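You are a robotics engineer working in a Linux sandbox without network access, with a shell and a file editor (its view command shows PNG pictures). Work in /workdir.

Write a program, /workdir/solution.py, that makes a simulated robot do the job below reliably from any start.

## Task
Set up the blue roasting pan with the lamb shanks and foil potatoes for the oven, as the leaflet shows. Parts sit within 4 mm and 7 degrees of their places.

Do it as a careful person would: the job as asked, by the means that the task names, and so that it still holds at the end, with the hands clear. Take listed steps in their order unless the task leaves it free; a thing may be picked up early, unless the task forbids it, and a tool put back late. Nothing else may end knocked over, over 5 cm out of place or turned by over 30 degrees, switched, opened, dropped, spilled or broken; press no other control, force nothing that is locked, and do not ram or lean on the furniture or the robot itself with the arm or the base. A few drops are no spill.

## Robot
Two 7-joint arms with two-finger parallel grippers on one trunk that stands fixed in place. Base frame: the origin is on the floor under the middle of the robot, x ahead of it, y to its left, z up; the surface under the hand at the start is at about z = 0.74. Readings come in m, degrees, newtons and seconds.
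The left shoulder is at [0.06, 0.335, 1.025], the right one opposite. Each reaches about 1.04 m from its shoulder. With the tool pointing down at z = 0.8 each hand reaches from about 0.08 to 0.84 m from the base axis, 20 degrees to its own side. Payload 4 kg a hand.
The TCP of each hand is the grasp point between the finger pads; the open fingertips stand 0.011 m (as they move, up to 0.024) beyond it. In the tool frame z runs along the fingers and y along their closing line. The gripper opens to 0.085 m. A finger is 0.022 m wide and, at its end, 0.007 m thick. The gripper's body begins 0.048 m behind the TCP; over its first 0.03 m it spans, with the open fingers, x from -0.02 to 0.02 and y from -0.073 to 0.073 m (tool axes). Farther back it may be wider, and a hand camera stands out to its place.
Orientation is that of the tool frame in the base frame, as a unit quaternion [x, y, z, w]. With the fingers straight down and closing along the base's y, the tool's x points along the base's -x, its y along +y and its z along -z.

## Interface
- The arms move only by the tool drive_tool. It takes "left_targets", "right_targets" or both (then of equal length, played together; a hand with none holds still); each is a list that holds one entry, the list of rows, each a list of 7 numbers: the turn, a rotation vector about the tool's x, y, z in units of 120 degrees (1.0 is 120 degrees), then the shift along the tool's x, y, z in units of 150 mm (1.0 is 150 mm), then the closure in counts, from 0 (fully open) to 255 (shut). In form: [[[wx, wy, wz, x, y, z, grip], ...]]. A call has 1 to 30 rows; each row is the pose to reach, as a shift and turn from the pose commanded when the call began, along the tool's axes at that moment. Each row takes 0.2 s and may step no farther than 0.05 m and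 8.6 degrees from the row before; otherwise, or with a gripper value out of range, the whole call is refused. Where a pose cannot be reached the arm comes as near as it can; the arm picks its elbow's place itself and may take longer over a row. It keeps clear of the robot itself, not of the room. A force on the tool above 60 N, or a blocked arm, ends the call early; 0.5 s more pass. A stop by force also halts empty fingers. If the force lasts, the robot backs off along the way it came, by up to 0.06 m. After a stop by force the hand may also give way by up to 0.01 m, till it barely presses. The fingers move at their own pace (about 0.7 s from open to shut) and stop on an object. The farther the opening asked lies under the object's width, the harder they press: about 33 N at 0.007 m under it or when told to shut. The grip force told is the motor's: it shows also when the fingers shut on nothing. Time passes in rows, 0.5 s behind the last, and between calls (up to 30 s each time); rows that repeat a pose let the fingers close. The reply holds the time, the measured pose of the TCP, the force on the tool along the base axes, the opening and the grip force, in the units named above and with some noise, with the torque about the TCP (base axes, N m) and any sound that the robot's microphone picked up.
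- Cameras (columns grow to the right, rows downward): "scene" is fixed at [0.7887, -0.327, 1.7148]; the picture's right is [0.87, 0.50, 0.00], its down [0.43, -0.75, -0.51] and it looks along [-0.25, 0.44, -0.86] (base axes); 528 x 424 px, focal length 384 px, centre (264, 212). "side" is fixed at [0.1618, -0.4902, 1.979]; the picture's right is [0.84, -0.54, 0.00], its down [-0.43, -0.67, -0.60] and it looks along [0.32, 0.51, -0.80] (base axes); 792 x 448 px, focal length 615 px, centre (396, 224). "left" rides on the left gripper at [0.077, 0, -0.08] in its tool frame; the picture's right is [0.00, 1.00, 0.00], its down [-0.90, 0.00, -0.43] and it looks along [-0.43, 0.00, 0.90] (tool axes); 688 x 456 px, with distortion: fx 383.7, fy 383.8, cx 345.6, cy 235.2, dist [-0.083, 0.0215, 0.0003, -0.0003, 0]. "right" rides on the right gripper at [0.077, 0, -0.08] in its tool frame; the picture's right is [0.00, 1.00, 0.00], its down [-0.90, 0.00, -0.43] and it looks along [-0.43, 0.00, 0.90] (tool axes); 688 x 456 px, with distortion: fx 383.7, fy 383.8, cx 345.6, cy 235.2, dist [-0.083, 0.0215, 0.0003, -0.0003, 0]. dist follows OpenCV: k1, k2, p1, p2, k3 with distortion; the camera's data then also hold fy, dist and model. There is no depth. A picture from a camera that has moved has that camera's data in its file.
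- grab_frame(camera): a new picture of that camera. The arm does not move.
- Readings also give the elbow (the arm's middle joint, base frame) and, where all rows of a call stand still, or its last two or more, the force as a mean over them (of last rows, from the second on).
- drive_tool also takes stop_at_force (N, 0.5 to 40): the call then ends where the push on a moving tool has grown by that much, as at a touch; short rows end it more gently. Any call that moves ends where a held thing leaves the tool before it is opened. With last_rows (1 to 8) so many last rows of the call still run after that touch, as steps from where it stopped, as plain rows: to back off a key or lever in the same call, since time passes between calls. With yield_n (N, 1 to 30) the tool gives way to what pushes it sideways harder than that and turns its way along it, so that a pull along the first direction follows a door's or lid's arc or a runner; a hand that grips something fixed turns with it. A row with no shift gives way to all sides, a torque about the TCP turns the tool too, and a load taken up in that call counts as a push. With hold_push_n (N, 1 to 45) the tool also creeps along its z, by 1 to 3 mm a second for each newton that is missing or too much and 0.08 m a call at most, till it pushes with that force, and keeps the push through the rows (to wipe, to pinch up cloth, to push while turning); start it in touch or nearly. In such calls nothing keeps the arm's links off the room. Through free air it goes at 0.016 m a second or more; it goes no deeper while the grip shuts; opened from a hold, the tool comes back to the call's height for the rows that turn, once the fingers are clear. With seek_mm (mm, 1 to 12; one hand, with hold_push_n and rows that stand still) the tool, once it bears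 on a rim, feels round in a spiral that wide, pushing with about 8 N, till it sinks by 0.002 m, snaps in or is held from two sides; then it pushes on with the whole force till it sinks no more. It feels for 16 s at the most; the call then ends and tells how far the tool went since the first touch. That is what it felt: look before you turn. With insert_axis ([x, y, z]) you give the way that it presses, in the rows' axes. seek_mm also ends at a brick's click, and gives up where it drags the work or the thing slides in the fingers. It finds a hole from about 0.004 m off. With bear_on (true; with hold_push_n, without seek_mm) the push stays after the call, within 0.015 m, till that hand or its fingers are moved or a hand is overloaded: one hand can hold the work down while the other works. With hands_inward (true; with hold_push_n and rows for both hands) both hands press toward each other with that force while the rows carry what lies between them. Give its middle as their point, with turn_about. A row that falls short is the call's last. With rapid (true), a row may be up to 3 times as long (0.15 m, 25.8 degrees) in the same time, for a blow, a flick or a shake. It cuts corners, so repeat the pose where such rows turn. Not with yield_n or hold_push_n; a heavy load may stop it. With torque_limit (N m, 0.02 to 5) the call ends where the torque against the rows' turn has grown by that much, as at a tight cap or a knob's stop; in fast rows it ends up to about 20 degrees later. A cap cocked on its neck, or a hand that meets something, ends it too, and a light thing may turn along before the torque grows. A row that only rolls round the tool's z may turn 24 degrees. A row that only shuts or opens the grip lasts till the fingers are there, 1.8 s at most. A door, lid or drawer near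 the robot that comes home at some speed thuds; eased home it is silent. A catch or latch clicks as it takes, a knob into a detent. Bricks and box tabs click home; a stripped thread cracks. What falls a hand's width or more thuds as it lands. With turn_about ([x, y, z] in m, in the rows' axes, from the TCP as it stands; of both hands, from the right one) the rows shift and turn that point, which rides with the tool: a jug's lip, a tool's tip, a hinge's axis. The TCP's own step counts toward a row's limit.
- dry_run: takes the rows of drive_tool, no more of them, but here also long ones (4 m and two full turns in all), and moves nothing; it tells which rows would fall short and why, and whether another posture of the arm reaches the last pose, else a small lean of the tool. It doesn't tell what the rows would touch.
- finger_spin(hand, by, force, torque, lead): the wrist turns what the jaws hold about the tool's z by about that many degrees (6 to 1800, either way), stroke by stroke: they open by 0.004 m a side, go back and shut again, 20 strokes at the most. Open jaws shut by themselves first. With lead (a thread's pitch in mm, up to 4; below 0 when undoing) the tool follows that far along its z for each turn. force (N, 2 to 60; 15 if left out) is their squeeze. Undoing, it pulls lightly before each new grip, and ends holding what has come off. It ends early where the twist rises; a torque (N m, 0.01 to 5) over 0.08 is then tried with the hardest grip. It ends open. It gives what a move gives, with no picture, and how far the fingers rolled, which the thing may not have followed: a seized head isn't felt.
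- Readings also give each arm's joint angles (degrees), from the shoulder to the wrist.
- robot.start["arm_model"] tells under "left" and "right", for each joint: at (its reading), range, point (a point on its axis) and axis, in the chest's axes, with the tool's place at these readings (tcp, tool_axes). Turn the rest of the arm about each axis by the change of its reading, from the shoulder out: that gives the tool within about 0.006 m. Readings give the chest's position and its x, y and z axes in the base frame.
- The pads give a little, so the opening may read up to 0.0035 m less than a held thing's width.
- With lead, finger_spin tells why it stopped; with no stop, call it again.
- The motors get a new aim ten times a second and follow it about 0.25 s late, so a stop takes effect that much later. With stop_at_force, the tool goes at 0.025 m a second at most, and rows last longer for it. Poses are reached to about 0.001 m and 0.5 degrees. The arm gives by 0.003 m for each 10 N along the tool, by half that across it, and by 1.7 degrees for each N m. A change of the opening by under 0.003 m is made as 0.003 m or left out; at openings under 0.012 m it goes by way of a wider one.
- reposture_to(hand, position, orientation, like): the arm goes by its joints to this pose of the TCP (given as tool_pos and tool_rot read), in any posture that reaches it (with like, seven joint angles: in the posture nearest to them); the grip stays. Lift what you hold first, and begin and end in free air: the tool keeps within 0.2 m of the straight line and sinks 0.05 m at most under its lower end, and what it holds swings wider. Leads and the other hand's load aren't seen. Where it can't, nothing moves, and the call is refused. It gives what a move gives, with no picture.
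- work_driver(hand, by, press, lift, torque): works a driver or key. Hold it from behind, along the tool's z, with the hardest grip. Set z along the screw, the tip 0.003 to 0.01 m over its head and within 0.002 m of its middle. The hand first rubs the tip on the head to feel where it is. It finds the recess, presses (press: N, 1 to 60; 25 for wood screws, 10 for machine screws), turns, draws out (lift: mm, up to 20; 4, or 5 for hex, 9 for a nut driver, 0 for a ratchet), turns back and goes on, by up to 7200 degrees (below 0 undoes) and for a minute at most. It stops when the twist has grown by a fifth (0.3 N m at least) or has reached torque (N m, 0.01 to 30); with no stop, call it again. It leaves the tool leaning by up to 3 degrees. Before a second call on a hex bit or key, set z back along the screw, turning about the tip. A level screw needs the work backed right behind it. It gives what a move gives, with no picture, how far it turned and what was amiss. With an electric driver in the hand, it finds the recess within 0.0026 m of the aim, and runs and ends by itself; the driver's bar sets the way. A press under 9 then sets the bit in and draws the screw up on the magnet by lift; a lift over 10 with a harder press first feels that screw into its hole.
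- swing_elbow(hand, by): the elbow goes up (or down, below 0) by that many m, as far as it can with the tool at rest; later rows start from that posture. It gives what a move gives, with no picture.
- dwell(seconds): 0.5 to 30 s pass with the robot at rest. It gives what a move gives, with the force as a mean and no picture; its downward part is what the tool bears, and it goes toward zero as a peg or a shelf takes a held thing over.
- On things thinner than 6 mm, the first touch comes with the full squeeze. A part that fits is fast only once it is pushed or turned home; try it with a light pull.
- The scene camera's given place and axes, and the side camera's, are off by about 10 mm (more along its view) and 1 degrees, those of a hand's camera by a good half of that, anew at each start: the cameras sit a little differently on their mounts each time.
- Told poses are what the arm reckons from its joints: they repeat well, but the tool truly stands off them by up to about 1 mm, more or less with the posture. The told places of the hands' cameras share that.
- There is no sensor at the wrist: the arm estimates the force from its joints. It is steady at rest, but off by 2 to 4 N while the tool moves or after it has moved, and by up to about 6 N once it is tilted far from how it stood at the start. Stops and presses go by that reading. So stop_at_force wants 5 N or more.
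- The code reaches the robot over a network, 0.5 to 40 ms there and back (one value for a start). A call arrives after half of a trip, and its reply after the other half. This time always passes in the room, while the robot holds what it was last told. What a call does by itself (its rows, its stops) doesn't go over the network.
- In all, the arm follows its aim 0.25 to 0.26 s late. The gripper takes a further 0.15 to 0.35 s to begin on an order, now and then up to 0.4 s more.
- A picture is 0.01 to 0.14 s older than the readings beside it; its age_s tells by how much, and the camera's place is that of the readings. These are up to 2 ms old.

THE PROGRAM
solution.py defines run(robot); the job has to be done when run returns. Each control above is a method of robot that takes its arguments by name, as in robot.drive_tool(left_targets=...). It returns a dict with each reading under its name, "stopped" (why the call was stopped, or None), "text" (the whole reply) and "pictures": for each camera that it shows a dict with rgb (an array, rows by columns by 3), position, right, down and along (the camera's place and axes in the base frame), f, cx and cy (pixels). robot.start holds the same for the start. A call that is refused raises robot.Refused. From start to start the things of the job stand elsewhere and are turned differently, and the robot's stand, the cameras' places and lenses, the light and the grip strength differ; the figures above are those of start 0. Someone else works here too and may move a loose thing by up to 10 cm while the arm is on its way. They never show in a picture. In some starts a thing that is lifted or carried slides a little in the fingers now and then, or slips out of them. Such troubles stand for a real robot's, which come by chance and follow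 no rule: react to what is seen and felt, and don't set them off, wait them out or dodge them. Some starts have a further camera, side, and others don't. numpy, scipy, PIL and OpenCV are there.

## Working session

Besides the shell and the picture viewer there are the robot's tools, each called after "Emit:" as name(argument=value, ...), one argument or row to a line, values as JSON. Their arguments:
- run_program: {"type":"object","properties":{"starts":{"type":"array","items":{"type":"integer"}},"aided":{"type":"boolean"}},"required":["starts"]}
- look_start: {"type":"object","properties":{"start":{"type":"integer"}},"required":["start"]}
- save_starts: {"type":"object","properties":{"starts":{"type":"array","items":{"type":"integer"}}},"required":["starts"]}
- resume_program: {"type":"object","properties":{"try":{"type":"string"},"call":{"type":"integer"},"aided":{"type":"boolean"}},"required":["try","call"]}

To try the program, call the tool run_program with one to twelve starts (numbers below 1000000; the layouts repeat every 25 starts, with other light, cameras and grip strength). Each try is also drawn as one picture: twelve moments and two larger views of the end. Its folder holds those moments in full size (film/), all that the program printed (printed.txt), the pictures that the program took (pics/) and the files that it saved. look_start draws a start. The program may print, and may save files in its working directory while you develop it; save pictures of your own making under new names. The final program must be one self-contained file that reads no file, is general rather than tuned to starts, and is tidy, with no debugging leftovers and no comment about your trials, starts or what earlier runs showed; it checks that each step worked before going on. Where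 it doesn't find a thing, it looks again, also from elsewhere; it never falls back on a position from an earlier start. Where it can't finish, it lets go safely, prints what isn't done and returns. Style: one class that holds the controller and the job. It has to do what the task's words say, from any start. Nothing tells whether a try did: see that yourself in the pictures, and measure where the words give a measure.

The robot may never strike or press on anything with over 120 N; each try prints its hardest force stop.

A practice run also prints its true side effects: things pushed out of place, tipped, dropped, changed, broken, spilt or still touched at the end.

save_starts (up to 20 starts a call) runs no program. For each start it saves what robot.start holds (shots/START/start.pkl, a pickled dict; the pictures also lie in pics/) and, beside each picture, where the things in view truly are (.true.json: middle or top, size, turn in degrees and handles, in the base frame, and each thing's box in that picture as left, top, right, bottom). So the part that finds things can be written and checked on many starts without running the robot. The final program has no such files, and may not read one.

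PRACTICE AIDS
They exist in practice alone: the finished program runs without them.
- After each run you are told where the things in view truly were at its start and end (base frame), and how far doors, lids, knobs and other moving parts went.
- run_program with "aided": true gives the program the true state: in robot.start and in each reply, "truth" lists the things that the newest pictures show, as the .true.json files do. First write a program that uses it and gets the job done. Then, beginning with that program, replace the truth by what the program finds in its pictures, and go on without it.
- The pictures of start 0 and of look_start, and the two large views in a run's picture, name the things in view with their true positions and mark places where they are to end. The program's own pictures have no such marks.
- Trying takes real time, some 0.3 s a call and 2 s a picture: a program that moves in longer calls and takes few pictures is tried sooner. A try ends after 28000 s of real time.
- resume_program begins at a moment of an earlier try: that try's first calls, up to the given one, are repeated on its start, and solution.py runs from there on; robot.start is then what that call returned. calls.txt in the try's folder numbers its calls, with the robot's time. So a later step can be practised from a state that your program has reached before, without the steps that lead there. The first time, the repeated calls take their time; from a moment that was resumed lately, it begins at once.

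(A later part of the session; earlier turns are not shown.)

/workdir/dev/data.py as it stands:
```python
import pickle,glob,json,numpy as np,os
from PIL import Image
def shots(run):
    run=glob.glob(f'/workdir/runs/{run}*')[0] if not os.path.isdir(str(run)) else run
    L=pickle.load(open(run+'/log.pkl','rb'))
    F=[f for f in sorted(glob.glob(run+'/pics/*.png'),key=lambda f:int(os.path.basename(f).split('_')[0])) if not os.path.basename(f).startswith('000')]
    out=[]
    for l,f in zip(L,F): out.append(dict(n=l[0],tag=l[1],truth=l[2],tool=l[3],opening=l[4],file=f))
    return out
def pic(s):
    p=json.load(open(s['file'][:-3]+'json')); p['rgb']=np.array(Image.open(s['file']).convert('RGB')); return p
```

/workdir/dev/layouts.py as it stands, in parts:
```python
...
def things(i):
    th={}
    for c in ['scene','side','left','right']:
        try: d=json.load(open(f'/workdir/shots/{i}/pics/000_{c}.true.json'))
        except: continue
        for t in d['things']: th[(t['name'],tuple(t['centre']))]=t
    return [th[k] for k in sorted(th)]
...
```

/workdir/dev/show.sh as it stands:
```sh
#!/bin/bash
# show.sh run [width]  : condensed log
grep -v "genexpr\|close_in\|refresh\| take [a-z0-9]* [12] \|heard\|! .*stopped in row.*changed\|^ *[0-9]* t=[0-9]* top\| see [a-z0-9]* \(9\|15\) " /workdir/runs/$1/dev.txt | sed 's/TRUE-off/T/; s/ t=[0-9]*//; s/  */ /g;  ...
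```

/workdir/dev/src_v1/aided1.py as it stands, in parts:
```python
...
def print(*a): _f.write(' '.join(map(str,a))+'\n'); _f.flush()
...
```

```bash
cd /workdir; sed -n 1,330p src/p5*.py
```

```text
# ---------------------------------------------------------------- the job

class Stuck(Exception):
    """The job cannot go on."""


class RoastingJob:
    """Drives the left arm and its camera, keeps track of the parts, and works through the leaflet."""

    def __init__(self, robot):
        self.robot = robot
        self.reply = robot.start
        self.opening = OPEN
        self.mount = np.eye(4)
        self.overview = []
        self.wood = self.pan = self.top = self.bare = self.held = self.last_seen = None
        self.room = [box((-1000, 2000), (-2000, 2000), (0, TABLE / MM))]
        self.seats = [Record(kind=kind, place=place, yaw=yaw, pose=None, part=None, tries=0) for kind, place, yaw in SEATS]
        self.parts = [Record(kind=kind, pose=None, picture=None, failed=[])
                      for kind in KINDS for seat in self.seats if seat.kind == kind]

    def run(self):
        try:
            self.make_room()
            self.calibrate()
            self.survey()
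            self.fill_seats()
            for _ in range(3):
                self.review()
                if not self.open_seats():
                    break
                self.fill_seats()
        except (Stuck, self.robot.Refused) as reason:
            print(f"Cannot go on: {reason}")
        finally:
            self.withdraw()
        for seat in self.open_seats():
            print(f"Not done: the {seat.kind} is not in its place at {seat.place[:2]} mm from the pan's middle.")
        if not self.open_seats():
            print("The pan is set up as the leaflet shows.")

    # ------------------------------------------------------------ moving

    def tool(self):
        pose = frame(self.reply["left_tool_pos"])
        pose[:3, :3] = Rotation.from_quat(self.reply["left_tool_rot"]).as_matrix()
        return pose

    def stance(self):
        """The tool's stance, with the yaw counted as the wrist is wound."""
        return stance_of(self.tool(), bearing(self.tool()[:3, 3]) - self.reply["left_joint angles"][6])

    def drive(self, poses, **options):
        back, rows = inverse(self.tool()), []
        self.last_seen = None
        for pose in poses:
            turn = Rotation.from_matrix((back @ pose)[:3, :3]).as_rotvec(degrees=True)
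            rows.append(np.r_[turn / 120, (back @ pose)[:3, 3] / 0.15, 255 * (1 - self.opening / OPEN)].tolist())
        self.reply = self.robot.drive_tool(left_targets=[rows], **options)
        return not self.reply["stopped"]

    def follow(self, stances, step, **options):
        """Goes through the stances; False if something stopped the arm on its way."""
        path = path_through([self.stance()] + stances, step)
        for first in range(0, len(path), 22):
            if not self.drive([pose_of(stance) for stance in path[first:first + 22]], **options):
                return False
        return True

    def move(self, goal, step=0.02, **options):
        return self.follow([eased(stance_of(goal, self.stance()[3]))], step, **options)

    def set_fingers(self, opening):
        self.opening = opening
        self.drive([self.tool()])

    def travel(self, goal, load=None):
        """Goes up, across and down to the goal, by way of open space if the direct way is tight."""
        start, end = self.stance(), eased(stance_of(goal, bearing(goal[:3, 3]) + 8))
        height = TABLE + 0.13 if load is None else max(start[2], end[2])
        up, over = (eased(np.r_[stance[:2], max(stance[2], height), stance[3:]]) for stance in (start, end))
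        way = [up, over, end]
        if self.top:
            limits = [self.pan[0, 3], self.top.left - 0.17]
            detour = [np.r_[np.minimum(stance[:2], limits), stance[2:]] for stance in (up, over)]
            points = hand_points(OPEN) if load is None else np.vstack([hand_points(OPEN), load])
            gaps = [gap(apply(pose_of(stance), points), self.room) for stance in path_through([up, over], 0.03)]
            if min(gaps) < 0.02 and norm(up - over) > 0.05:
                way = [up, *detour, over, end]
        return self.follow(way, 0.04 if load is None else 0.025)

    def make_room(self):
        """Parks the right arm, and brings the left one into a posture that serves the whole top."""
        self.robot.reposture_to(hand="right", position=[0.35, -0.42, 1.08], orientation=[1, 0, 0, 0],
                                like=[-15, 0, 0, 100, 0, 80, 15])
        pose = pose_of([0.5, SHOULDER[1], 1.08, 0, 18, 0])
        self.reply = self.robot.reposture_to(hand="left", position=pose[:3, 3].tolist(), like=[0, 15, 0, 95, 0, 55, 0],
                                             orientation=Rotation.from_matrix(pose[:3, :3]).as_quat().tolist())

    def withdraw(self):
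        try:
            if self.held:
                self.put_back(*self.held)
            self.travel(pose_of([0.45, SHOULDER[1], 1.05, 0, 10, 0]))
        except self.robot.Refused as reason:
            print(f"The arm stays where it is: {reason}")

    # ------------------------------------------------------------ looking

    def snap(self):
        shot = self.robot.grab_frame(camera="left")["pictures"]["left"]
        picture = develop(shot, self.tool(), min(self.reply["left_opening"], OPEN))
        picture.pose = picture.told @ self.mount
        return picture

    def look_at(self, target, distance=0.24, slant=(0, 0)):
        """A picture from straight above the target, or at a slant, as nearly as reach and room allow."""
        options = itertools.product((0, 30, -30, 60, -60, 90, -90), range(-30, 41, 10), range(-30, 31, 10))
        for turn, *more in sorted(options, key=lambda option: norm(option[1:]) + 0.12 * abs(option[0])):
            yaw = bearing(target) + turn
            pose = aimed_at(target, distance, yaw, 25 * towards(yaw)[:2] + slant + more)
            if reachable(pose) and gap(apply(pose, hand_points(OPEN)), self.room) > 0.025:
                self.opening = OPEN
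                self.travel(pose)
                break
        return self.snap()

    def look_round(self, offsets, distance):
        return [self.look_at(self.pan[:3, 3] + [x, y, 0], distance) for x, y in offsets]

    def calibrate(self):
        """Finds the pan, and on it both its exact place and how the camera sits on the hand."""
        pictures = []
        for x, y in FIRST_LOOKS:
            self.travel(pose_of([x, y, 1.1, 0, 28, 0]))
            pictures.append(self.snap())
            top = np.c_[spread_over(range(400, 600, 10), range(0, 600, 10)), np.full(20 * 60, TABLE)]
            self.wood = np.nanmedian(np.vstack([tones_at(picture, top) for picture in pictures]), axis=0)
            rough = pan_in(colour_map(pictures, self.wood, "blue", (0.35, 1.0, -0.2, 0.8), TABLE + 0.045))
            if rough is not None and self.measure_pan(rough, pictures):
                return
        raise Stuck("the pan is not to be seen")

    def measure_pan(self, rough, pictures):
        for yaw, lean, distance in ((0, 25, 0.3), (-80, 12, 0.28), (80, 12, 0.28), (0, 0, 0.22)):
            self.travel(aimed_at(rough[:3, 3], distance, yaw, (lean, 0)))
            pictures.append(self.snap())
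        fit = fit_outline(pictures[-5:], [PAN_LINING], PAN_WALLS,
                          lambda u, picture: inverse(nudged(picture.told, u[6:])) @ nudged(rough, u[:6]),
                          [0.01, 0.01, 0.001, 2, 0, 0, 0.006, 0.006, 0.009, 0.7, 0.7, 0.7], (30, 20, 10, 5),
                          swell=8 * MM, cue=BLUE_RIM)
        if fit.match < 0.5:
            return False
        self.mount = nudged(np.eye(4), fit.unknowns[6:])
        for picture in pictures:
            picture.pose = picture.told @ self.mount
        pan = moved_to(nudged(rough, fit.unknowns[:6]), [*nudged(rough, fit.unknowns[:6])[:2, 3], rough[2, 3]])

        def shows_frame(pose):
            return known_mean(np.array([likeness("blue", tones_at(picture, apply(pose, PAN_FRAME)) - self.wood)
                                        for picture in pictures]))

        self.pan = max(pan, pan @ frame(yaw=180), key=shows_frame)
        for seat in self.seats:
            seat.pose = self.pan @ frame(np.array(seat.place) * MM, seat.yaw)
        self.overview = pictures[-5:]
        return True

    def measure_room(self):
        """Finds where the top ends: at its front edge, at the wall on the left, and at the leaflet behind the pan."""
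        x, y = self.pan[:2, 3]
        front = x - 0.12 - end_of_top(self.overview, self.wood, np.array([x - 0.12, y, TABLE]), 180, 0.5, 0.6)
        left = y + 0.16 + end_of_top(self.overview, self.wood, np.array([x - 0.15, y + 0.16, TABLE]), 90, 0.5, 0.6)
        back = x + 0.11 + end_of_top(self.overview, self.wood, np.array([x + 0.11, y + 0.03, TABLE]), 0, 0.16, 0.2)
        self.top = Record(front=front, left=left, area=(front + 0.006, 1.06, y - 0.62, left))
        wall = box((0, 1500), ((left + WALL_GAP) / MM, 2000), (700, 2000))
        leaflet, far_corner = (solid([(back / MM + dx, side / MM, TABLE / MM + dz) for side in sides
                                      for dx, dz in ((-4, 0), (136, 270), (220, 0))])
                               for sides in ((y - 0.215, left), (y - 1.0, y - 0.51)))
        self.room[1:] = placed(self.pan, PAN_WALLS) + [wall, leaflet, far_corner]

    def survey(self):
        """Looks over the top for the parts."""
        self.measure_room()
        self.overview += self.look_round(SURVEY, 0.4)
        self.measure_room()
        self.bare = colour_map(self.overview, self.wood, "wood", self.top.area, TABLE)
        for part in self.parts:
            part.pose = self.recognise(part, self.overview, self.top.area, LIKELY)
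        for part in self.parts:
            if part.pose is None:
                self.locate(part)

    # ------------------------------------------------------------ finding and measuring

    def in_pan(self, pose, margin=0.0):
        return (np.abs(apply(inverse(self.pan), pose[:3, 3])[:2]) < np.array([0.107, 0.15]) + margin).all()

    def others(self, *parts):
        return [other for other in self.parts if other.pose is not None and not any(other is part for part in parts)]

    def obstacles(self, *parts):
        return self.room + [piece for other in self.others(*parts) for piece in placed(other.pose, KINDS[other.kind].solids)]

    def lying(self, kind, pose, picture):
        """The pose, flat and at the height of what it lies on: the pan's floor, the rack, the board or the top."""
        if self.in_pan(pose):
            floor = PAN_FLOOR + (RACK_FLOOR if kind == "potato" and apply(inverse(self.pan), pose[:3, 3])[1] < 0 else 0)
        else:
            ring = np.c_[oval(42, 42, 24) + pose[:2, 3], np.full(24, TABLE + BOARD)]
            tone = tones_at(picture, ring) - self.wood
            floor = BOARD if np.nansum(likeness("red", tone)) > np.nansum(likeness("wood", tone)) else 0
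        return resting(KINDS[kind], pose, TABLE + floor)

    def measure(self, part, guess, pictures, tumbled=False):
        """The part's pose near a guess, and how well the pictures agree with it (0 to 1)."""
        kind, foil = KINDS[part.kind], part.kind == "potato"
        if foil and not self.in_pan(guess):
            pose = None if tumbled else fit_foil(pictures[0], self.wood, guess)
            return (guess, 0.0) if pose is None else (pose, 0.9)
        spread = np.array(kind.tumbled if tumbled else kind.spread) * [MM, MM, MM, 1, 1, 1]
        posture, blockers = posture_of(kind, guess), self.obstacles(part)[1:]
        fit = fit_outline(pictures, posture.edges, kind.solids,
                          lambda u, picture: inverse(picture.pose) @ nudged_level(guess, u), spread,
                          (36, 22, 12, 6) if tumbled else (14, 6), blockers,
                          cue=DARK_RIM if foil else None, rim=posture is kind.side)
        pose = nudged_level(guess, fit.unknowns)
        colour = np.nan_to_num(colour_share(pictures[0], self.wood, kind, pose, blockers), nan=0.4)
        return pose, fit.match * min(1.0, fit.share / 0.35) * ramp(colour, 0.1, 0.5)

    def seeds(self, part, pictures, area, guess):
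        """Rough poses at which the part may be: where its colour and shape show, at the guess, in a seat nearby."""
        kind, blockers = KINDS[part.kind], self.obstacles(part)[1:]
        plan = colour_map(pictures, self.wood, kind.colour, area, TABLE + kind.level, blockers)
        seeds = best_matches(plan, kind.stencil, 5)
        if kind.side:
            seeds += [(pose @ frame(yaw=yaw, roll=kind.side.roll), score)
                      for pose, score in best_matches(plan, kind.side.stencil, 3) for yaw in (0, 180)]
        seeds.sort(key=lambda seed: -seed[1])
        if guess is not None:
            seeds += [(guess, 0)] + [(seat.pose, 0) for seat in self.open_seats(part) if apart(seat.pose, guess) < 0.1]
            if part.kind == "potato" and self.in_pan(guess, 0.05):
                plan = colour_map(pictures, self.wood, "bright", self.area_round(self.pan, 0.15), plan.height, blockers)
                seeds += [(pose, 0) for pose, _ in best_matches(plan, RIM_STENCIL, 8) if self.in_pan(pose)]
        return seeds

    def recognise(self, part, pictures, area, certainty, guess=None, refuted=()):
        """The pose in the area at which the pictures show the part best, or None if none has that certainty.

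        A part that does not lie flat anywhere is tried as having tumbled on to something.
        """
        kind, blockers, finds = KINDS[part.kind], self.obstacles(part)[1:], []

        def attempt(seed, showing, score=0.0, tumbled=False):
            pose, match = self.measure(part, seed, showing, tumbled)
            if part.kind == "potato" and not self.in_pan(pose):
                match = max(match * (1 + 0.1 * score), 0.44 * score)
            if gap(pose[None, :3, 3], blockers) > 8 * MM and sum(apart(pose, place) < 0.02 for place in refuted) < 2:
                merit = match - 0.07 * tumbled - (0 if guess is None else min(apart(pose, guess), 0.1))
                finds.append(Record(pose=pose, match=match, merit=merit, seed=seed, showing=showing))
                finds.sort(key=lambda find: -find.merit)

        for seed, score in self.seeds(part, pictures, area, guess):
            showing = sorted((picture for picture in pictures if shows(picture, seed[:3, 3])),
                             key=lambda picture: apart(picture.pose, seed))[:2]
            if showing:
                attempt(self.lying(part.kind, seed, showing[0]), showing, score)
                if seed is guess:
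                    attempt(seed, showing, tumbled=askew(kind, seed) > 4)
        if finds and finds[0].match < kind.match + 0.12:
            for find, rise in itertools.product(finds[:4], (0.012, 0.04)):
                sight = find.showing[0].pose[:3, 3] - find.seed[:3, 3]
                attempt(shifted(find.seed, sight * rise / sight[2]), find.showing, tumbled=True)
        return finds[0].pose if finds and finds[0].match > certainty * kind.match else None

    def searches(self, pose):
        """Ever wider sets of pictures in which to search for a part that was last known at this pose."""
        if pose is not None:
            if self.in_pan(pose, 0.05):
                for offset in PAN_QUARTERS:
                    yield self.look_round([offset], 0.26)
            yield [self.look_at(pose[:3, 3], 0.38)]
        for offsets in (SURVEY, WIDER_SURVEY):
            pictures = self.look_round(offsets, 0.4)
            yield pictures
            yield pictures

    def locate(self, part):
        """Measures a part from straight above; where it is not there, searches for it."""
        last, guess, refuted = part.pose, part.pose, []
        searches = self.searches(last)
        part.pose = None
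        while len(refuted) < 14:
            if guess is None:
                pictures = next(searches, None)
                if pictures is None:
                    break
                guess = self.recognise(part, pictures, self.top.area, LIKELY, last, refuted)
                continue
            picture = self.look_at(guess[:3, 3], 0.24 + 0.02 * (len(refuted) % 2))
            self.refresh(picture, self.others(part))
            found = self.recognise(part, [picture], self.area_round(guess), 1.0, guess)
            if found is not None and apart(found, guess) < 0.03:
                if tilt(found) > 4 or abs(found - self.lying(part.kind, found, picture))[2, 3] > 6 * MM:
                    found = self.measure_tumbled(part, found, picture)
                part.pose, part.picture = found, picture
                self.last_seen = part
                self.book(part)
                return
            refuted.append(guess)
            guess = found if found is not None else self.recognise(part, [picture], self.area_round(guess), LIKELY, guess, refuted + [guess])
        raise Stuck(f"a {part.kind} is not to be found")

    def measure_tumbled(self, part, pose, picture):
        """The pose of a part that does not stand level, from two more pictures taken from either side of it."""
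        kind, across = KINDS[part.kind], towards(heading(pose[:3, 0]) + 90)[:2]
        pictures = [picture] + [self.look_at(pose[:3, 3], 0.24, slant * across) for slant in (-28, 28)]
        guesses = [pose]
        if kind.side:
            upright = pose @ frame(roll=-math.degrees(math.atan2(pose[2, 1], pose[2, 2])))
            guesses += [upright @ frame(roll=roll) for roll in (-100, -65, -30, 0, 30, 65, 100)]
        guesses = [self.measure(part, guess, pictures, True)[0] for guess in guesses]
        pose = max((self.measure(part, guess, pictures, True) for guess in guesses), key=lambda found: found[1])[0]
        flat = self.lying(part.kind, pose, picture)
        if askew(kind, pose) < 5 and abs(pose - flat)[2, 3] < 3 * MM:
            return self.measure(part, flat, pictures)[0]
        return pose
```

```bash
cd /workdir; sed -n 330,640p src/p5*.py; cat dev/trace.py; cat dev/odd.sh dev/sub.py
```

```text
    def area_round(self, pose, half=0.22):
        (x, y), area = pose[:2, 3], self.top.area
        return max(x - half, area[0]), x + half, y - half, min(y + half, area[3])

    def refresh(self, picture, parts):
        """Measures afresh those parts that the picture shows from above and that could have been moved."""
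        for part in parts:
            fixed = KINDS[part.kind].fitted and self.seat_of(part)
            if not fixed and apart(picture.pose, part.pose) < 0.09 and shows(picture, part.pose[:3, 3], 70):
                pose, match = self.measure(part, part.pose, [picture])
                if match > LIKELY * KINDS[part.kind].match:
                    part.pose = pose
                seat = self.seat_of(part)
                if seat and (match < LIKELY * KINDS[part.kind].match or not self.sits(part, seat, 1.25)):
                    seat.part = None

    # ------------------------------------------------------------ keeping track of the seats

    def open_seats(self, part=None):
        return [seat for seat in self.seats
                if (seat.part is None or seat.part is part) and (part is None or seat.kind == part.kind)]

    def seat_of(self, part):
        return next((seat for seat in self.seats if seat.part is part), None)

    def sits(self, part, seat, leniency=1.0):
        offset = inverse(seat.pose) @ part.pose
        turn = wrap(heading(offset[:3, 0]), 180 if KINDS[part.kind].stencil.twofold else 360)
        leniency = max(leniency, 1.25 if seat.tries > 2 else 1.0)
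        return norm(offset[:2, 3]) < 3 * MM * leniency and max(abs(turn), tilt(offset)) < 4.8 * leniency and abs(offset[2, 3]) < 5 * MM

    def book(self, part):
        for seat in self.open_seats(part):
            seat.part = part if self.sits(part, seat) else None

    # ------------------------------------------------------------ planning

    def plan(self, part, goals, grips=None, ignoring=None):
        """The easiest way to take a part and to set it down at one of the goals, or None if there is no room."""
        kind = KINDS[part.kind]
        flips = [frame(yaw=yaw) for yaw in ((0, 180) if kind.stencil.twofold else (0,))]
        start = steadied(kind, part.pose)
        options = []
        for grip, flip, goal, other_flip in itertools.product(grips or kind.grips, flips, goals, flips):
            pick, place = start @ flip @ grip.pose, goal @ other_flip @ grip.pose
            if all(reachable(pose) and reachable(raised(pose, 0.075), 0.025) for pose in (pick, place)):
                turns = [abs(wrap(heading(pose[:3, 0]) - bearing(pose[:3, 3]))) for pose in (pick, place)]
                cost = grip.cost + 0.05 * sum(turns) + 40 * sum(grip is failed for failed in part.failed)
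                options.append(Record(cost=cost, grip=grip, hold=flip @ grip.pose, pick=pick, place=place, goal=goal))
        around = self.obstacles(part, ignoring)
        own = placed(start, kind.solids)
        lowest = min(piece.corners[:, 2].min() for piece in own)
        before = around + own + placed(frame([*start[:2, 3], lowest]), [box((-90, 90), (-90, 90), (-20, 0))])
        best = None
        for option in sorted(options, key=lambda option: option.cost):
            if best and option.cost >= best.cost:
                break
            cost, option.opening = min((crowding(approach(option.pick), opening, before), opening)
                                       for opening in option.grip.openings)
            option.cost += cost
            if option.cost < (best.cost if best else np.inf):
                after = around + placed(option.goal, kind.solids)
                cost, option.release = min((crowding(approach(option.place), opening, after), opening)
                                           for opening in option.grip.openings)
                option.cost += cost + max(crowding([raised(pose, 0.012), raised(pose, 0.03)], option.grip.width, around)
                                          for pose in (option.pick, option.place)) / 2
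                if option.cost < (best.cost if best else np.inf):
                    best = option
        return best

    def plan_into(self, part, seat, ignoring=None):
        """The plan for a seat, if no loose part lies in it."""
        loose = [piece for other in self.others(part, ignoring) if not self.seat_of(other)
                 for piece in placed(other.pose, KINDS[other.kind].solids)]
        if gap(apply(seat.pose, surface(KINDS[part.kind].solids, 6 * MM)), loose) > -1 * MM:
            return self.plan(part, [seat.pose], ignoring=ignoring)
        return None

    def roomy(self, part, pose):
        return gap(apply(pose, surface(KINDS[part.kind].solids, 12 * MM)), self.obstacles(part)[1:], 0.04) > 0.033

    def bare_spots(self, part):
        """Poses on the bare top with room all round them, the nearest first."""
        bare = cv2.blur(np.nan_to_num(self.bare.cells).astype(np.float32), (60, 60), borderType=cv2.BORDER_CONSTANT)
        cells = np.argwhere(bare[::15, ::15] > 0.9) * 15
        flat = resting(KINDS[part.kind], part.pose, TABLE)
        spots = [moved_to(flat, [self.bare.xs[i], self.bare.ys[j], flat[2, 3]]) for i, j in cells]
        spots = [spot for spot in spots if self.top.front + 0.14 < spot[0, 3] < self.pan[0, 3] + 0.05
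                 and spot[1, 3] < self.top.left - 0.12 and apart(spot, part.pose) > 0.06]
        spots.sort(key=lambda spot: apart(spot, part.pose))
        return list(itertools.islice((spot for spot in spots if self.roomy(part, spot)), 2))

    # ------------------------------------------------------------ handling

    def holding(self, plan):
        return abs(self.reply["left_opening"] - plan.grip.width) < 0.002 + 0.1 * plan.grip.width

    def back_off(self):
        self.move(self.tool() @ frame([0, 0, -HOVER]), step=0.012)

    def close_in(self, part, plan):
        """Brings the fingers to a part, if a look from close by shows that it has stayed where it was."""
        kind = KINDS[part.kind]
        self.opening = plan.opening
        self.travel(plan.pick @ frame([0, 0, -HOVER]))
        picture = self.snap()
        pose, match = self.measure(part, part.pose, [picture])
        if match < LIKELY * kind.match or apart(pose, part.pose) > 9 * MM:
            return False
        part.pose = self.measure(part, part.pose, [part.picture, picture])[0]
        plan.pick = steadied(kind, part.pose) @ plan.hold
        self.move(plan.pick @ frame([0, 0, -0.04]))
        self.move(plan.pick, stop_at_force=10)
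        return True

    def take(self, part, plan):
        if not self.close_in(part, plan):
            return False
        if norm((self.tool() - plan.pick)[:3, 3]) < 4 * MM:
            self.set_fingers(0)
            if self.holding(plan):
                self.held = part, plan
                return True
            self.set_fingers(plan.opening)
        part.failed.append(plan.grip)
        self.back_off()
        return False

    def carry(self, part, plan, place):
        """Brings what the hand holds to above a place; False if it has slipped out."""
        load = apply(inverse(plan.hold), surface(KINDS[part.kind].solids, 12 * MM))

        def lifted(pose):
            return raised(pose, max(0, TABLE + CARRY - apply(pose, load)[:, 2].min()))

        if apart(self.tool(), place) < 9 * MM and between(self.tool()[:3, 0], place[:3, 0]) < 15:
            return self.move(raised(self.tool(), 8 * MM)) and self.holding(plan)
        for _ in range(3):
            arrived = self.move(lifted(self.tool())) and self.holding(plan) and self.travel(lifted(place), load)
            if arrived or not self.holding(plan):
                break
        return arrived and self.holding(plan)

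    def lower(self, part, plan, place):
        """Lowers what the hand holds until it bears; False if it stays too high."""
        def short():
            return self.tool()[2, 3] - place[2, 3]

        fitted = KINDS[part.kind].fitted
        bottom = raised(place, -2 * MM if fitted else -6 * MM)
        if self.move(raised(place, 8 * MM), stop_at_force=8):
            self.move(bottom, step=1.6 * MM, stop_at_force=6)
        if short() > 2.5 * MM and self.holding(plan):
            if fitted and self.in_pan(place):
                down = (self.tool()[:3, :3].T @ [0, 0, -1]).tolist()
                self.drive([self.tool()] * 2, hold_push_n=12, seek_mm=4, insert_axis=down)
            else:
                self.move(bottom, step=1.6 * MM, stop_at_force=7)
        if short() > 9 * MM:
            return False
        if not fitted and self.holding(plan):
            # What has slid in leaning fingers bears early, and lies aside by a matching amount.
            slide = UP - place[2, 1] * place[:3, 1]
            aside = shifted(place, slide / slide[2] * short())
            self.drive([raised(self.tool(), 3 * MM), raised(aside, 3 * MM), raised(aside, 1.5 * MM)])
        return True

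    def let_go(self, part, plan, opening):
        part.pose = self.tool() @ inverse(plan.hold)
        self.set_fingers(opening)
        self.held = None
        self.back_off()

    def put_back(self, part, plan):
        if self.carry(part, plan, plan.pick):
            self.lower(part, plan, plan.pick)
        self.let_go(part, plan, plan.opening)

    def transfer(self, part, plan):
        if self.take(part, plan):
            seated = self.carry(part, plan, plan.place) and self.lower(part, plan, plan.place)
            if seated or not self.holding(plan):
                self.let_go(part, plan, plan.release)
            else:
                part.failed.append(plan.grip)
                self.put_back(part, plan)

    def put_aside(self, part):
        """Moves a part to where it has room. A shank that cannot be lifted is drawn there by its bone."""
        seat = self.seat_of(part)
        plan = self.plan(part, self.bare_spots(part))
        if plan:
            if seat:
                seat.part = None
            self.transfer(part, plan)
        elif part.kind == "shank" and not self.in_pan(part.pose):
            goals = (shifted(levelled(part.pose), distance * towards(angle))
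                     for distance in (0.07, 0.1) for angle in (-90, -135, -45, 180, 0, 135, 45, 90))
            goals = [goal for goal in goals if self.roomy(part, goal) and goal[1, 3] < self.top.left - 0.09]
            plan = self.plan(part, goals[:2], BONE_GRIPS)
            if plan and self.take(part, plan):
                self.move(raised(plan.pick, 2 * MM))
                self.move(raised(plan.place, 2 * MM), step=0.005, stop_at_force=20)
                self.move(raised(self.tool(), -2 * MM))
                self.let_go(part, plan, plan.release)
        if plan:
            self.locate(part)
        return plan is not None

    def stand_up(self, part):
        """Rolls a thin part that lies flat on its side back on to its foot; False if there is no room for that."""
        kind = KINDS[part.kind]
        if posture_of(kind, part.pose) is kind or askew(kind, part.pose) > 4:
            return False
        arc = kind.side.arc @ frame(yaw=heading(-part.pose[:3, 2]) - 90)[:3, :3].T
        plan = self.plan(part, [shifted(steadied(kind, part.pose), arc[-1] + [0, 0, 2 * MM])], kind.side.presses)
        if plan is None:
            return False
        if self.close_in(part, plan):
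            if not self.move(raised(plan.pick, -5.5 * MM), step=1 * MM, stop_at_force=5):
                self.move(raised(self.tool(), -2.2 * MM))
            self.drive([shifted(self.tool(), shift) for shift in arc])
            self.back_off()
        self.locate(part)
        return True

    # ------------------------------------------------------------ the steps

    def fill_seats(self):
        while self.open_seats():
            self.work_on(self.open_seats()[0])

    def work_on(self, seat):
        """Makes one attempt at a seat: the nearest thing to do for it is done, and its outcome is measured."""
        seat.tries += 1
        if seat.tries > 10:
            raise Stuck(f"the {seat.kind} will not go into its place")
        loose = [part for part in self.parts if part.kind == seat.kind and not self.seat_of(part)]
        part = min(loose, key=lambda part: (not self.in_pan(part.pose), apart(part.pose, seat.pose)))
        if len(loose) > 1 and not self.in_pan(part.pose):
            part = self.easiest(loose, seat)
        if not self.just_seen(part):
            self.locate(part)
        if self.seat_of(part):
            return
        if KINDS[part.kind].fitted and tilt(part.pose) > 6 and (self.stand_up(part) or self.put_aside(part)):
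            return
        plan = self.plan_into(part, seat)
        if plan:
            self.transfer(part, plan)
            self.locate(part)
        else:
            self.make_way(part, seat)

    def easiest(self, parts, seat):
        """The part to take next: the one nearest to the wall, unless another is much easier to take."""
        parts = sorted(parts, key=lambda part: -part.pose[1, 3])
        costs = []
        for part in parts:
            plan = self.plan_into(part, seat)
            costs.append(plan.cost if plan else 1000 + 100 * len(part.failed) + part.pose[1, 3])
            if costs[-1] < 130:
                break
        return parts[np.argmin(costs)]

    def just_seen(self, part):
        return self.last_seen is part

    def make_way(self, part, seat):
        """Moves whatever keeps a part from its seat, or else the part itself."""
        near = [other for other in self.others(part) if min(apart(other.pose, pose) for pose in (part.pose, seat.pose)) < 0.18
                and not (KINDS[other.kind].fitted and self.seat_of(other))]
        for other in sorted(near, key=lambda other: self.seat_of(other) is not None):
            if self.plan_into(part, seat, ignoring=other):
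                self.locate(other)
                if self.put_aside(other):
                    return
        if not self.just_seen(part):
            self.locate(part)
        self.put_aside(part)

    def review(self):
        """Looks at both halves of the pan once more; a part that has shifted loses its seat."""
        for y in (0.076, -0.077):
            self.refresh(self.look_at(apply(self.pan, [0, y, 0.028])), self.parts)


def run(robot):
    RoastingJob(robot).run()


# ======================= DEV ONLY =======================
import pickle as _pk, time as _time
np.set_printoptions(precision=1, suppress=True, linewidth=200)
_f = open('dev.txt', 'w')
_NAMES={'pan divider':('divider',90),'bone rest':('rest',0),'potato rack':('rack',90),'lamb shank':('shank',0),'foil-wrapped potato':('potato',0),'blue roasting pan':('pan',90)}
def log(*a): _f.write(' '.join(map(str, a)) + '\n'); _f.flush()
class Spy:
    def __init__(s, robot): s.r = robot; s.start = robot.start; s.Refused = robot.Refused; s.n = 0; s.truth = robot.start.get('truth'); s.t = 0; s.hook = None; s.pics = []
    def __getattr__(s, name):
        def call(**k):
            o = getattr(s.r, name)(**k); s.n += 1; s.truth = o.get('truth', s.truth); s.t = o.get('time_s', s.t)
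            if s.hook: s.hook(name)
            for l in o['text'].split('\n'):
                if not l.startswith(('time_s','left_','right_','chest','left joints','right joints','taken','stops so')) and l.strip(): log('      !', s.n, l[:190])
            return o
        return call
class Dev(RoastingJob):
    def true(s, kind, pose):
        L = [(frame(t['centre'], t['yaw'] + _NAMES[t['name']][1]), t) for t in (s.robot.truth or []) if _NAMES.get(t['name'], 'x')[0] == kind]
        if not L or pose is None: return ''
        T, t = min(L, key=lambda a: norm((a[0] - pose)[:3, 3])); D = inverse(levelled(pose)) @ T
        return 'TRUE-off %s %.0f tilt %s' % (D[:3, 3] * 1000, wrap(heading(D[:3, 0]), 360 if kind == 'shank' else 180), t['tilt'])
    def at(s, pose):
        return 'None' if pose is None else '%s %.1f%s' % ((pose - s.pan)[:3, 3] * 1000, heading(pose[:3, 0]), ' T%.0f' % tilt(pose) if 2 < tilt(pose) < 120 else '')
    def name(s, part): return '%s%d' % (part.kind, [p is part for p in s.parts].index(True))
    def L(s, *a): log('%3d t=%.0f' % (s.robot.n, s.robot.t), *a)
    def snap(s):
        p = super().snap(); s.robot.pics.append((s.robot.n, sys._getframe(1).f_code.co_name + '/' + sys._getframe(2).f_code.co_name, s.robot.truth, s.tool(), s.reply['left_opening']))
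        _pk.dump(s.robot.pics, open('log.pkl', 'wb')); return p
    def calibrate(s):
        super().calibrate(); s.L('pan', s.pan[:2, 3] * 1000, round(heading(s.pan[:3, 0]), 2), s.true('pan', s.pan), 'mount', s.mount[:3, 3] * 1000); _pk.dump((s.mount, s.pan, s.wood), open('cal.pkl', 'wb'))
    def survey(s):
        super().survey(); s.dump('survey'); s.L('top', round(s.top.front - s.pan[0, 3], 3), round(s.top.left - s.pan[1, 3], 3), [(p.kind, s.at(p.pose)) for p in s.parts])
    def measure(s, part, guess, pictures, tumbled=False):
        r = super().measure(part, guess, pictures, tumbled); c = sys._getframe(1).f_code.co_name
        if c in ('<genexpr>', '<listcomp>', 'measure_tumbled'): pass
        elif c != 'attempt': s.L('   ', c, s.name(part), len(pictures), s.at(r[0]), 'm%.2f' % r[1], s.true(part.kind, r[0]))
        else: s._m.append((r[1], r[0]))
        return r
    def recognise(s, part, pictures, area, certainty, *a):
        s._m = []; r = super().recognise(part, pictures, area, certainty, *a)
        m = [x for x, p in s._m if p is r]; o = [x for x, p in s._m if r is None or apart(p, r) > 0.008]
        s.L('    see', s.name(part), len(pictures), certainty, s.at(r), 'm%.2f other %.2f' % (max(m + [0]), max(o + [0])), s.true(part.kind, r)); return r
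    def take(s, part, plan):
        z = plan.grip.pose[:3, 2]
        s.L('take', s.name(part), 'c%.0f x%d w%.0f o%.0f r%.0f (%d,%d)' % (plan.cost, plan.grip.point[0], plan.grip.width * 1000, plan.opening * 1000, plan.release * 1000, round(math.degrees(math.asin(z[0]))), round(math.degrees(math.asin(z[1])))), '->', s.at(plan.place @ inverse(plan.hold)))
        r = super().take(part, plan); s.L('  took' if r else '  NOT-TAKEN', s.reply['left_opening'], s.true(part.kind, s.tool() @ inverse(plan.hold))); return r
    def carry(s, part, plan, place):
        r = super().carry(part, plan, place); s.L('  carried' if r else '  SLIPPED', s.reply['left_opening'], s.at(s.tool()), s.true(part.kind, s.tool() @ inverse(plan.hold))); return r
    def lower(s, part, plan, place):
        r = super().lower(part, plan, place); s.L('  lowered' if r else '  BLOCKED', (s.tool() - place)[:3, 3] * 1000, s.reply['left_force'], s.reply['left_opening'], s.true(part.kind, place @ inverse(plan.hold))); return r
    def book(s, part):
        super().book(part); seat = s.seat_of(part)
        if seat: s.L('SEATED', s.name(part), seat.place, (inverse(seat.pose) @ part.pose)[:3, 3] * 1000, s.true(part.kind, seat.pose))
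    def measure_tumbled(s, part, *a):
        r = super().measure_tumbled(part, *a); s.L('  tumbled', s.name(part), s.at(r), s.true(part.kind, r)); return r
    def stand_up(s, part):
        s.L('STAND-UP?', s.name(part), s.at(part.pose)); r = super().stand_up(part); s.L('STAND-UP', r, s.at(part.pose), s.true(part.kind, part.pose)); return r
    def let_go(s, part, plan, opening):
        super().let_go(part, plan, opening); s.L('  released', s.reply['left_opening'], s.true(part.kind, plan.place @ inverse(plan.hold)))
    def watch(s, name):
        for t in s.robot.truth or []:
            if t['name'] not in _NAMES or s.pan is None: continue
            for seat in s.seats:
                if seat.kind == _NAMES[t['name']][0] and norm(seat.pose[:2, 3] - t['centre'][:2]) < 0.012 and seat.part:
                    c = np.array(t['centre']); old = getattr(seat, 'c', c); seat.c = c
                    if norm(c - old) > 0.0012: s.L('      PUSHED', seat.kind, seat.place, (c - old) * 1000, name, sys._getframe(3).f_code.co_name, sys._getframe(4).f_code.co_name, sys._getframe(5).f_code.co_name)
    def dump(s, tag):
        _pk.dump(dict(pan=s.pan, top=s.top, room=s.room, bare=s.bare, wood=s.wood, mount=s.mount, parts=[(p.kind, p.pose) for p in s.parts], seats=[None if t.part is None else [p is t.part for p in s.parts].index(True) for t in s.seats]), open('state_%s.pkl' % tag, 'wb'))
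    def final(s):
        out = []
        pan = [t for t in s.robot.start.get('truth', []) + (s.robot.truth or []) if t['name'] == 'blue roasting pan']
        for seat in s.seats:
            if pan and hasattr(seat, 'c'): out.append('%s(%.0f,%.0f)' % (seat.kind[:3], *((seat.c[:2] - pan[-1]['centre'][:2]) * 1000 - seat.place[:2])))
        log('FINAL', *out)
    def make_way(s, part, seat): s.L('MAKE-WAY', s.name(part)); s.dump(s.robot.n); super().make_way(part, seat)
    def work_on(s, seat):
        s.rounds = getattr(s, 'rounds', 0) + 1
        if s.rounds > 45 or _time.process_time() > 400: raise Stuck('watchdog')
        s.L('== seat', seat.kind, seat.place, 'try', seat.tries + 1, 'cpu %.0f' % _time.process_time()); super().work_on(seat)
import sys
def run(robot):
    job = Dev(Spy(robot)); job.robot.hook = job.watch; job.run(); job.final(); log('END t', job.robot.t, 'calls', job.robot.n, 'pics', len(job.robot.pics), 'open', len(job.open_seats()), 'tries', [s.tries for s in job.seats])
#!/bin/bash
# only the unusual events
for r in "$@"; do echo "#### $r"; /workdir/dev/show.sh $r 120 | grep "SLIP\|BLOCK\|NOT-\|MAKE\|PUSHED\|FINAL\|END\|try [2-9]\|try 1[01]\| ! \|tumbled\|STAND-UP [TF]\|DROP\|None\|Error" ; done
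def sub(p,*pairs):
    p='/workdir/src/'+[f for f in __import__('os').listdir('/workdir/src') if f.startswith(p)][0] if '/' not in p else p
    s=open(p).read()
    for a,b in pairs:
        if isinstance(a,tuple):
            i=s.index(a[0]); j=s.index(a[1],i); s=s[:i]+b+s[j:]
        else:
            assert a in s,a
            s=s.replace(a,b)
    open(p,'w').write(s)
```

```bash
cd /workdir; ls runs | tail -30; ls runs/013_start16; cat dev/t_plan.py; cat dev/lib.py; cat dev/show.sh; nproc
```

```text
003_start0
004_start0
005_start0
006_start0
007_start4
008_start1
008_start10
008_start13
008_start14
008_start15
008_start2
008_start21
008_start22
008_start3
008_start7
009_start0
010_start0
010_start1
010_start9
011_start3
011_start9
012_start3
012_start5
012_start6
013_start12
013_start16
013_start18
013_start22
013_start7
013_start9
cal.pkl
calls.txt
dev.txt
film
film.png
log.pkl
pics
printed.txt
solution.py
from lib import *
exec(open('/workdir/src/p5_job.py').read())
import json
sys.path.insert(0,'/workdir/dev'); from layouts import things
def world(i):
    T=things(i); J=RoastingJob(Record(start={}))
    b=[t for t in T if t['name']=='blue roasting pan']
    if not b: return None
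    J.pan=frame([*b[0]['centre'][:2],0.745]); x,y=J.pan[:2,3]
    for s in J.seats: s.pose=J.pan@frame(np.array(s.place)*MM,s.yaw)
    left=y+.406; back=x+.152; J.top=Record(front=x-.462,left=left,area=(x-.456,1.06,y-.62,left))
    J.room[1:]=placed(J.pan,PAN_WALLS)+[box((0,1500),(left/MM+13,left/MM+300),(700,2000)),solid([(back/MM+dx,side/MM,TABLE/MM+dz) for side in (y-.215,left) for dx,dz in ((-4,0),(136,270),(220,0))])]
    xs,ys=np.arange(x-.456,1.06,CELL),np.arange(y-.62,left,CELL); J.bare=Record(xs=xs,ys=ys,cells=np.ones((len(xs),len(ys))))
    J.bare.cells[:,ys<y-.45]=0; J.bare.cells[np.ix_(abs(xs-x)<.11,abs(ys-y)<.17)]=0
    for t in T:
        if t['name'] in NAMES and NAMES[t['name']][0]!='pan':
            k,a=NAMES[t['name']]; L=[p for p in J.parts if p.kind==k and p.pose is None]
            if L: L[0].pose=frame(t['centre'],t['yaw']+a)
    return J
def desc(J,pl,part):
    h=pl.grip.pose; z=h[:3,2]
    return 'c%.0f x%d w%.0f o%.0f r%.0f (%d,%d)'%(pl.cost,pl.grip.point[0],pl.grip.width*1000,pl.opening*1000,pl.release*1000,round(math.degrees(math.asin(z[0]))),round(math.degrees(math.asin(z[1]))))
if __name__=='__main__':
  for i in map(int,sys.argv[1:]):
    J=world(i)
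    if J is None: print(i,'no pan'); continue
    o=[]; t0=time.time()
    for s in J.seats:
        loose=sorted([p for p in J.parts if p.kind==s.kind and p.pose is not None and not J.seat_of(p)],key=lambda p:-p.pose[1,3])
        if not loose:
            p=[p for p in J.parts if p.kind==s.kind and p.pose is None][0]; p.pose=s.pose; s.part=p; o.append('-'); continue
        p=J.easiest(loose,s); pl=J.plan_into(p,s)
        if not pl:
            o.append('!%s wall %.0f yaw %.0f'%(s.kind,(J.top.left-p.pose[1,3])*1000,heading(p.pose[:3,0])))
            a=J.plan(p,J.bare_spots(p)); o.append('aside '+(desc(J,a,p) if a else 'none'))
            b=J.plan(p,[shifted(p.pose,[0,-.07,0])],BONE_GRIPS) if s.kind=='shank' else None; o.append('bone '+(desc(J,b,p) if b else 'none'))
        elif len(sys.argv)<4 or pl.cost>110 or s.kind=='shank': o.append(s.kind[:3]+' '+desc(J,pl,p))
        p.pose=s.pose; s.part=p
    print(i,' | '.join(o),'%.0fs'%(time.time()-t0))
import sys,glob,pickle,time
sys.path.insert(0,'/workdir/dev')
for _f in sorted(glob.glob('/workdir/src/p[1-4]_*.py')): exec(compile(open(_f).read(),_f,'exec'))
from data import shots,pic
from mont import mont
np.set_printoptions(precision=2,suppress=True,linewidth=200)
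RUNS=['007_start4']+['008_start%d'%i for i in (1,2,3,7,10,13,14,15,21,22)]
NAMES={'pan divider':('divider',90),'bone rest':('rest',0),'potato rack':('rack',90),'lamb shank':('shank',0),'foil-wrapped potato':('potato',0),'blue roasting pan':('pan',90)}
def S(run): return shots('/workdir/runs/'+run)
def P(s,mount=np.eye(4)):
    p=develop(pic(s),s['tool'],s['opening']); p.pose=p.told@mount; p.s=s; return p
def truths(s,kind): return [(frame(t['centre'],t['yaw']+NAMES[t['name']][1]),t) for t in s['truth'] if NAMES.get(t['name'],'x')[0]==kind]
def overlay(p,T,pieces,solids=(),im=None,col=(0,255,0),sp=0.003,k=2):
    if im is None: im=cv2.resize(np.clip(pic(p.s)['rgb']*1.2,0,255).astype(np.uint8),None,fx=k,fy=k,interpolation=cv2.INTER_CUBIC)
    V=inverse(p.pose)@T
    for pc in pieces:
        pts,_=outline(pc,V,sp); pts=pts[~hidden(pts,inverse(V)[:3,3],solids)]
        for u in pixels(p,apply(V,pts)):
            if abs(u).max()<5000: cv2.circle(im,tuple(int(round(v)) for v in (u*k+(k-1)/2)),1,col,-1)
    return im
#!/bin/bash
# show.sh run [width]  : condensed log
grep -v "genexpr\|close_in\|refresh\| take [a-z0-9]* [12] \|heard\|! .*stopped in row.*changed\|^ *[0-9]* t=[0-9]* top\| see [a-z0-9]* \(9\|15\) " /workdir/runs/$1/dev.txt | sed 's/TRUE-off/T/; s/ t=[0-9]*//; s/  */ /g; s/\[ /[/g; s/ \]/]/g; s/(left hand)//; s/; the commanded.*//' | cut -c1-${2:-120}
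2
```

View /workdir/start0/pics/000_scene.png

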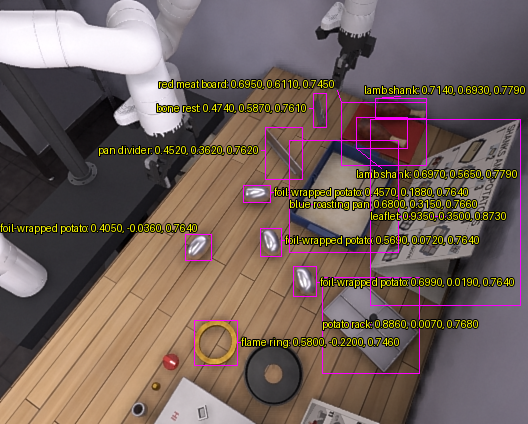

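```bash
cd /workdir; dev/show.sh 013_start16 150 | sed -n 1,90p | grep -v " see " | tail -60
```

```text
 12 pan [679.8 364.6] 0.1 T [0.2 0.4 21.] -0 tilt 0 mount [-7. 2.7 -11.8]
 20 == seat divider (0, 0, 22) try 1 cpu 8
 22 take divider8 c8 x0 w3 o20 r20 (0,0) -> [0. 0. 22.] -179.9
 28 took 0.0027 T [0.1 0.1 3.7] 0 tilt 0
 30 carried 0.0027 [0.8 0.4 113.1] 0.2 T [-0.4 -1. 4.] -0 tilt 0
 32 lowered [-0.1 0.1 -1.9] [1.5, -0.9, -0.2] 0.0027 T [-0.2 -0.4 2.] -0 tilt 0
 34 released 0.0201 T [-1.2 -0.4 0.] -0 tilt 0
 36 SEATED divider8 (0, 0, 22) [0. 0.5 -0.1] T [1.2 0.4 0.] -0 tilt 0
 36 == seat rest (46, 76, 21) try 1 cpu 9
 38 take rest7 c10 x0 w4 o20 r20 (0,0) -> [45.9 76.1 21.] 90.1
 43 took 0.0039 T [-0.5 0.6 -2.9] -0 tilt 0
 45 carried 0.0039 [46.3 75.7 121.] 89.9 T [-0.3 0.1 -2.9] 0 tilt 0
 48 PUSHED divider (0, 0, 22) [-1. -1. 0.] drive_tool lower lower transfer
 ! 48 the left tool went since the first touch: [-0.0009, 0.0008, -0.0004]
 48 lowered [-0.6 0.4 2.3] [2.1, -2.7, 8.8] 0.0039 T [0.3 0.7 0.] -0 tilt 0
 50 released 0.0201 T [0.3 0.7 0.] -0 tilt 0
 52 SEATED rest7 (46, 76, 21) [0.6 1.2 2.9] T [0.3 0.7 0.] -0 tilt 0
 52 == seat rack (0, -77, 28) try 1 cpu 10
 54 take rack0 c16 x0 w18 o40 r40 (34,-9) -> [0.1 -77. 28.] 0.1
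 59 took 0.0177 T [1.7 0.1 -0.6] 0 tilt 0
 61 carried 0.0177 [-5.1 -74.4 134.5] -14.9 T [1.5 -0.3 -0.6] 0 tilt 1
 63 lowered [-0.3 0.5 0.8] [-1.3, 0.3, 0.0] 0.0177 T [1.1 0.4 0.] -0 tilt 0
 65 released 0.0396 T [1.1 0.4 0.] -0 tilt 0
 67 SEATED rack0 (0, -77, 28) [0.9 -0.1 1.5] T [1.1 0.4 0.] -0 tilt 0
 67 == seat shank (0, 109, 29) try 1 cpu 11
 69 take shank2 c56 x-14 w55 o72 r72 (0,30) -> [-0.2 109. 29.] 0.1
 74 took 0.0537 T [1. 0.8 -0.6] 1 tilt 0
 76 carried 0.0537 [-14.4 101.9 118.6] 0.2 T [1.6 1.5 -1.] 1 tilt 1
 79 lowered [-0.1 -0.3 2.1] [1.7, -0.9, -2.2] 0.0537 T [0.4 1.4 1.] 1 tilt 1
 81 released 0.0723 T [0.4 0.4 0.] -0 tilt 0
 83 SEATED shank2 (0, 109, 29) [-0. 1. -0.7] T [0.4 0.4 0.] -0 tilt 0
 83 == seat shank (0, 43, 29) try 1 cpu 14
 88 tumbled shank1 [74.3 389.7 23.5] 0.6 T [-0.1 0.7 1.5] -1 tilt 44
 88 MAKE-WAY shank1
 88 == seat shank (0, 43, 29) try 2 cpu 15
 88 MAKE-WAY shank1
 88 == seat shank (0, 43, 29) try 3 cpu 16
 88 MAKE-WAY shank1
 88 == seat shank (0, 43, 29) try 4 cpu 17
 88 MAKE-WAY shank1
 88 == seat shank (0, 43, 29) try 5 cpu 18
 88 MAKE-WAY shank1
 88 == seat shank (0, 43, 29) try 6 cpu 18
 88 MAKE-WAY shank1
 88 == seat shank (0, 43, 29) try 7 cpu 19
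 88 MAKE-WAY shank1
 88 == seat shank (0, 43, 29) try 8 cpu 20
 88 MAKE-WAY shank1
 88 == seat shank (0, 43, 29) try 9 cpu 21
 88 MAKE-WAY shank1
 88 == seat shank (0, 43, 29) try 10 cpu 22
 88 MAKE-WAY shank1
 88 == seat shank (0, 43, 29) try 11 cpu 22
FINAL div(1,-1) res(-0,0) rac(2,-0) sha(1,-0)
END t 192.5 calls 89 pics 24 open 5 tries [1, 1, 1, 1, 11, 0, 0, 0, 0]
```

```bash
cd /workdir; cat dev/layouts.py | head -30; python3 - <<'E'
import sys; sys.path.insert(0,'dev')
from layouts import things
import numpy as np
for i in range(25):
    T=things(i); pan=[t for t in T if t['name']=='blue roasting pan']
    if not pan: print(i,'no pan'); continue
    c=np.array(pan[0]['centre'])
    b=[t for t in T if t['name']=='red meat board']
    print(i,c[:2].round(3),'shanks',[(tuple(((np.array(t['centre'])-c)[:2]*1000).round().astype(int).tolist()),round(t['yaw'])) for t in T if t['name']=='lamb shank'],'board',[(tuple(((np.array(t['centre'])-c)[:2]*1000).round().astype(int).tolist()),round(t['yaw'])) for t in b])
E
```

```text
import json,pickle,numpy as np
def things(i):
    th={}
    for c in ['scene','side','left','right']:
        try: d=json.load(open(f'/workdir/shots/{i}/pics/000_{c}.true.json'))
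        except: continue
        for t in d['things']: th[(t['name'],tuple(t['centre']))]=t
    return [th[k] for k in sorted(th)]
if __name__=='__main__':
  for i in range(27):
    T=things(i); s=''
    for n,a in [('blue roasting pan','P'),('pan divider','D'),('bone rest','B'),('potato rack','R'),('lamb shank','S'),('foil-wrapped potato','p'),('leaflet','L')]:
        for t in T:
            if t['name']==n: s+=f" {a}({t['centre'][0]*1000:.0f},{t['centre'][1]*1000:.0f}" + (f",{t['yaw']:.0f})" if a not in 'p' else ')')+('' if t['foot_top_z'][0]==0.74 else '^')+('' if t['tilt']==0 else f"T{t['tilt']}")
    print(i,s)
  print({(t['name'],tuple(t['size'])) for i in range(40) for t in things(i)})
  for i in range(0,40,3):
    s=pickle.load(open(f'shots/{i}/start.pkl','rb')); p=s['pictures']['left']; print(i,p['rgb'].shape,p['f'],p['cx'],p['cy'],p.get('dist'),p.get('model'),s['chest position'],list(s['pictures']),s['left_joint angles'])
0 [0.68  0.315] shanks [((17, 250), -2), ((34, 378), 15)] board [((15, 296), -89)]
1 [0.73  0.315] shanks [((-293, 222), 73), ((47, 331), -19)] board [((6, 281), -90)]
2 [0.68  0.415] shanks [((-259, 160), 141), ((14, 328), 4)] board [((13, 282), -90)]
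3 [0.68  0.315] shanks [((-328, 283), 24), ((14, 328), 4)] board [((13, 282), -90)]
4 [0.68  0.365] shanks [((14, 328), 4), ((54, 246), 2)] board []
5 no pan
6 [0.68  0.365] shanks [((-324, 210), -152), ((-87, 343), -174)] board [((-25, 286), -90)]
7 [0.68  0.415] shanks [((-234, 357), 151), ((14, 236), -3)] board [((13, 282), -90)]
8 no pan
9 [0.68  0.465] shanks [((-53, 391), 178), ((14, 235), -3)] board [((13, 281), -90)]
10 [0.68  0.365] shanks [((13, 236), -3), ((13, 328), 4)] board []
11 no pan
12 [0.68  0.415] shanks [((-7, 368), 177), ((-2, 253), -5)] board [((-1, 299), -92)]
13 [0.68  0.315] shanks [((-12, 362), 2), ((16, 250), 0)] board []
14 no pan
15 [0.68  0.365] shanks [((13, 236), -3), ((50, 329), -14)] board []
16 [0.68  0.365] shanks [((-265, 112), -6), ((74, 390), 0)] board [((13, 280), -90)]
17 [0.68  0.365] shanks [((14, 236), -3), ((107, 329), 13)] board []
18 [0.68  0.315] shanks [((19, 252), -5), ((21, 344), 2)] board [((20, 298), -92)]
19 no pan
20 [0.68  0.315] shanks [((-14, 357), -13), ((13, 236), -3)] board [((13, 282), -90)]
21 [0.68  0.365] shanks [((-317, 297), -28), ((14, 236), -3)] board [((13, 282), -90)]
22 no pan
23 [0.73  0.315] shanks [((-221, 222), -177), ((-48, 357), -5)] board [((13, 282), -90)]
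24 no pan
```

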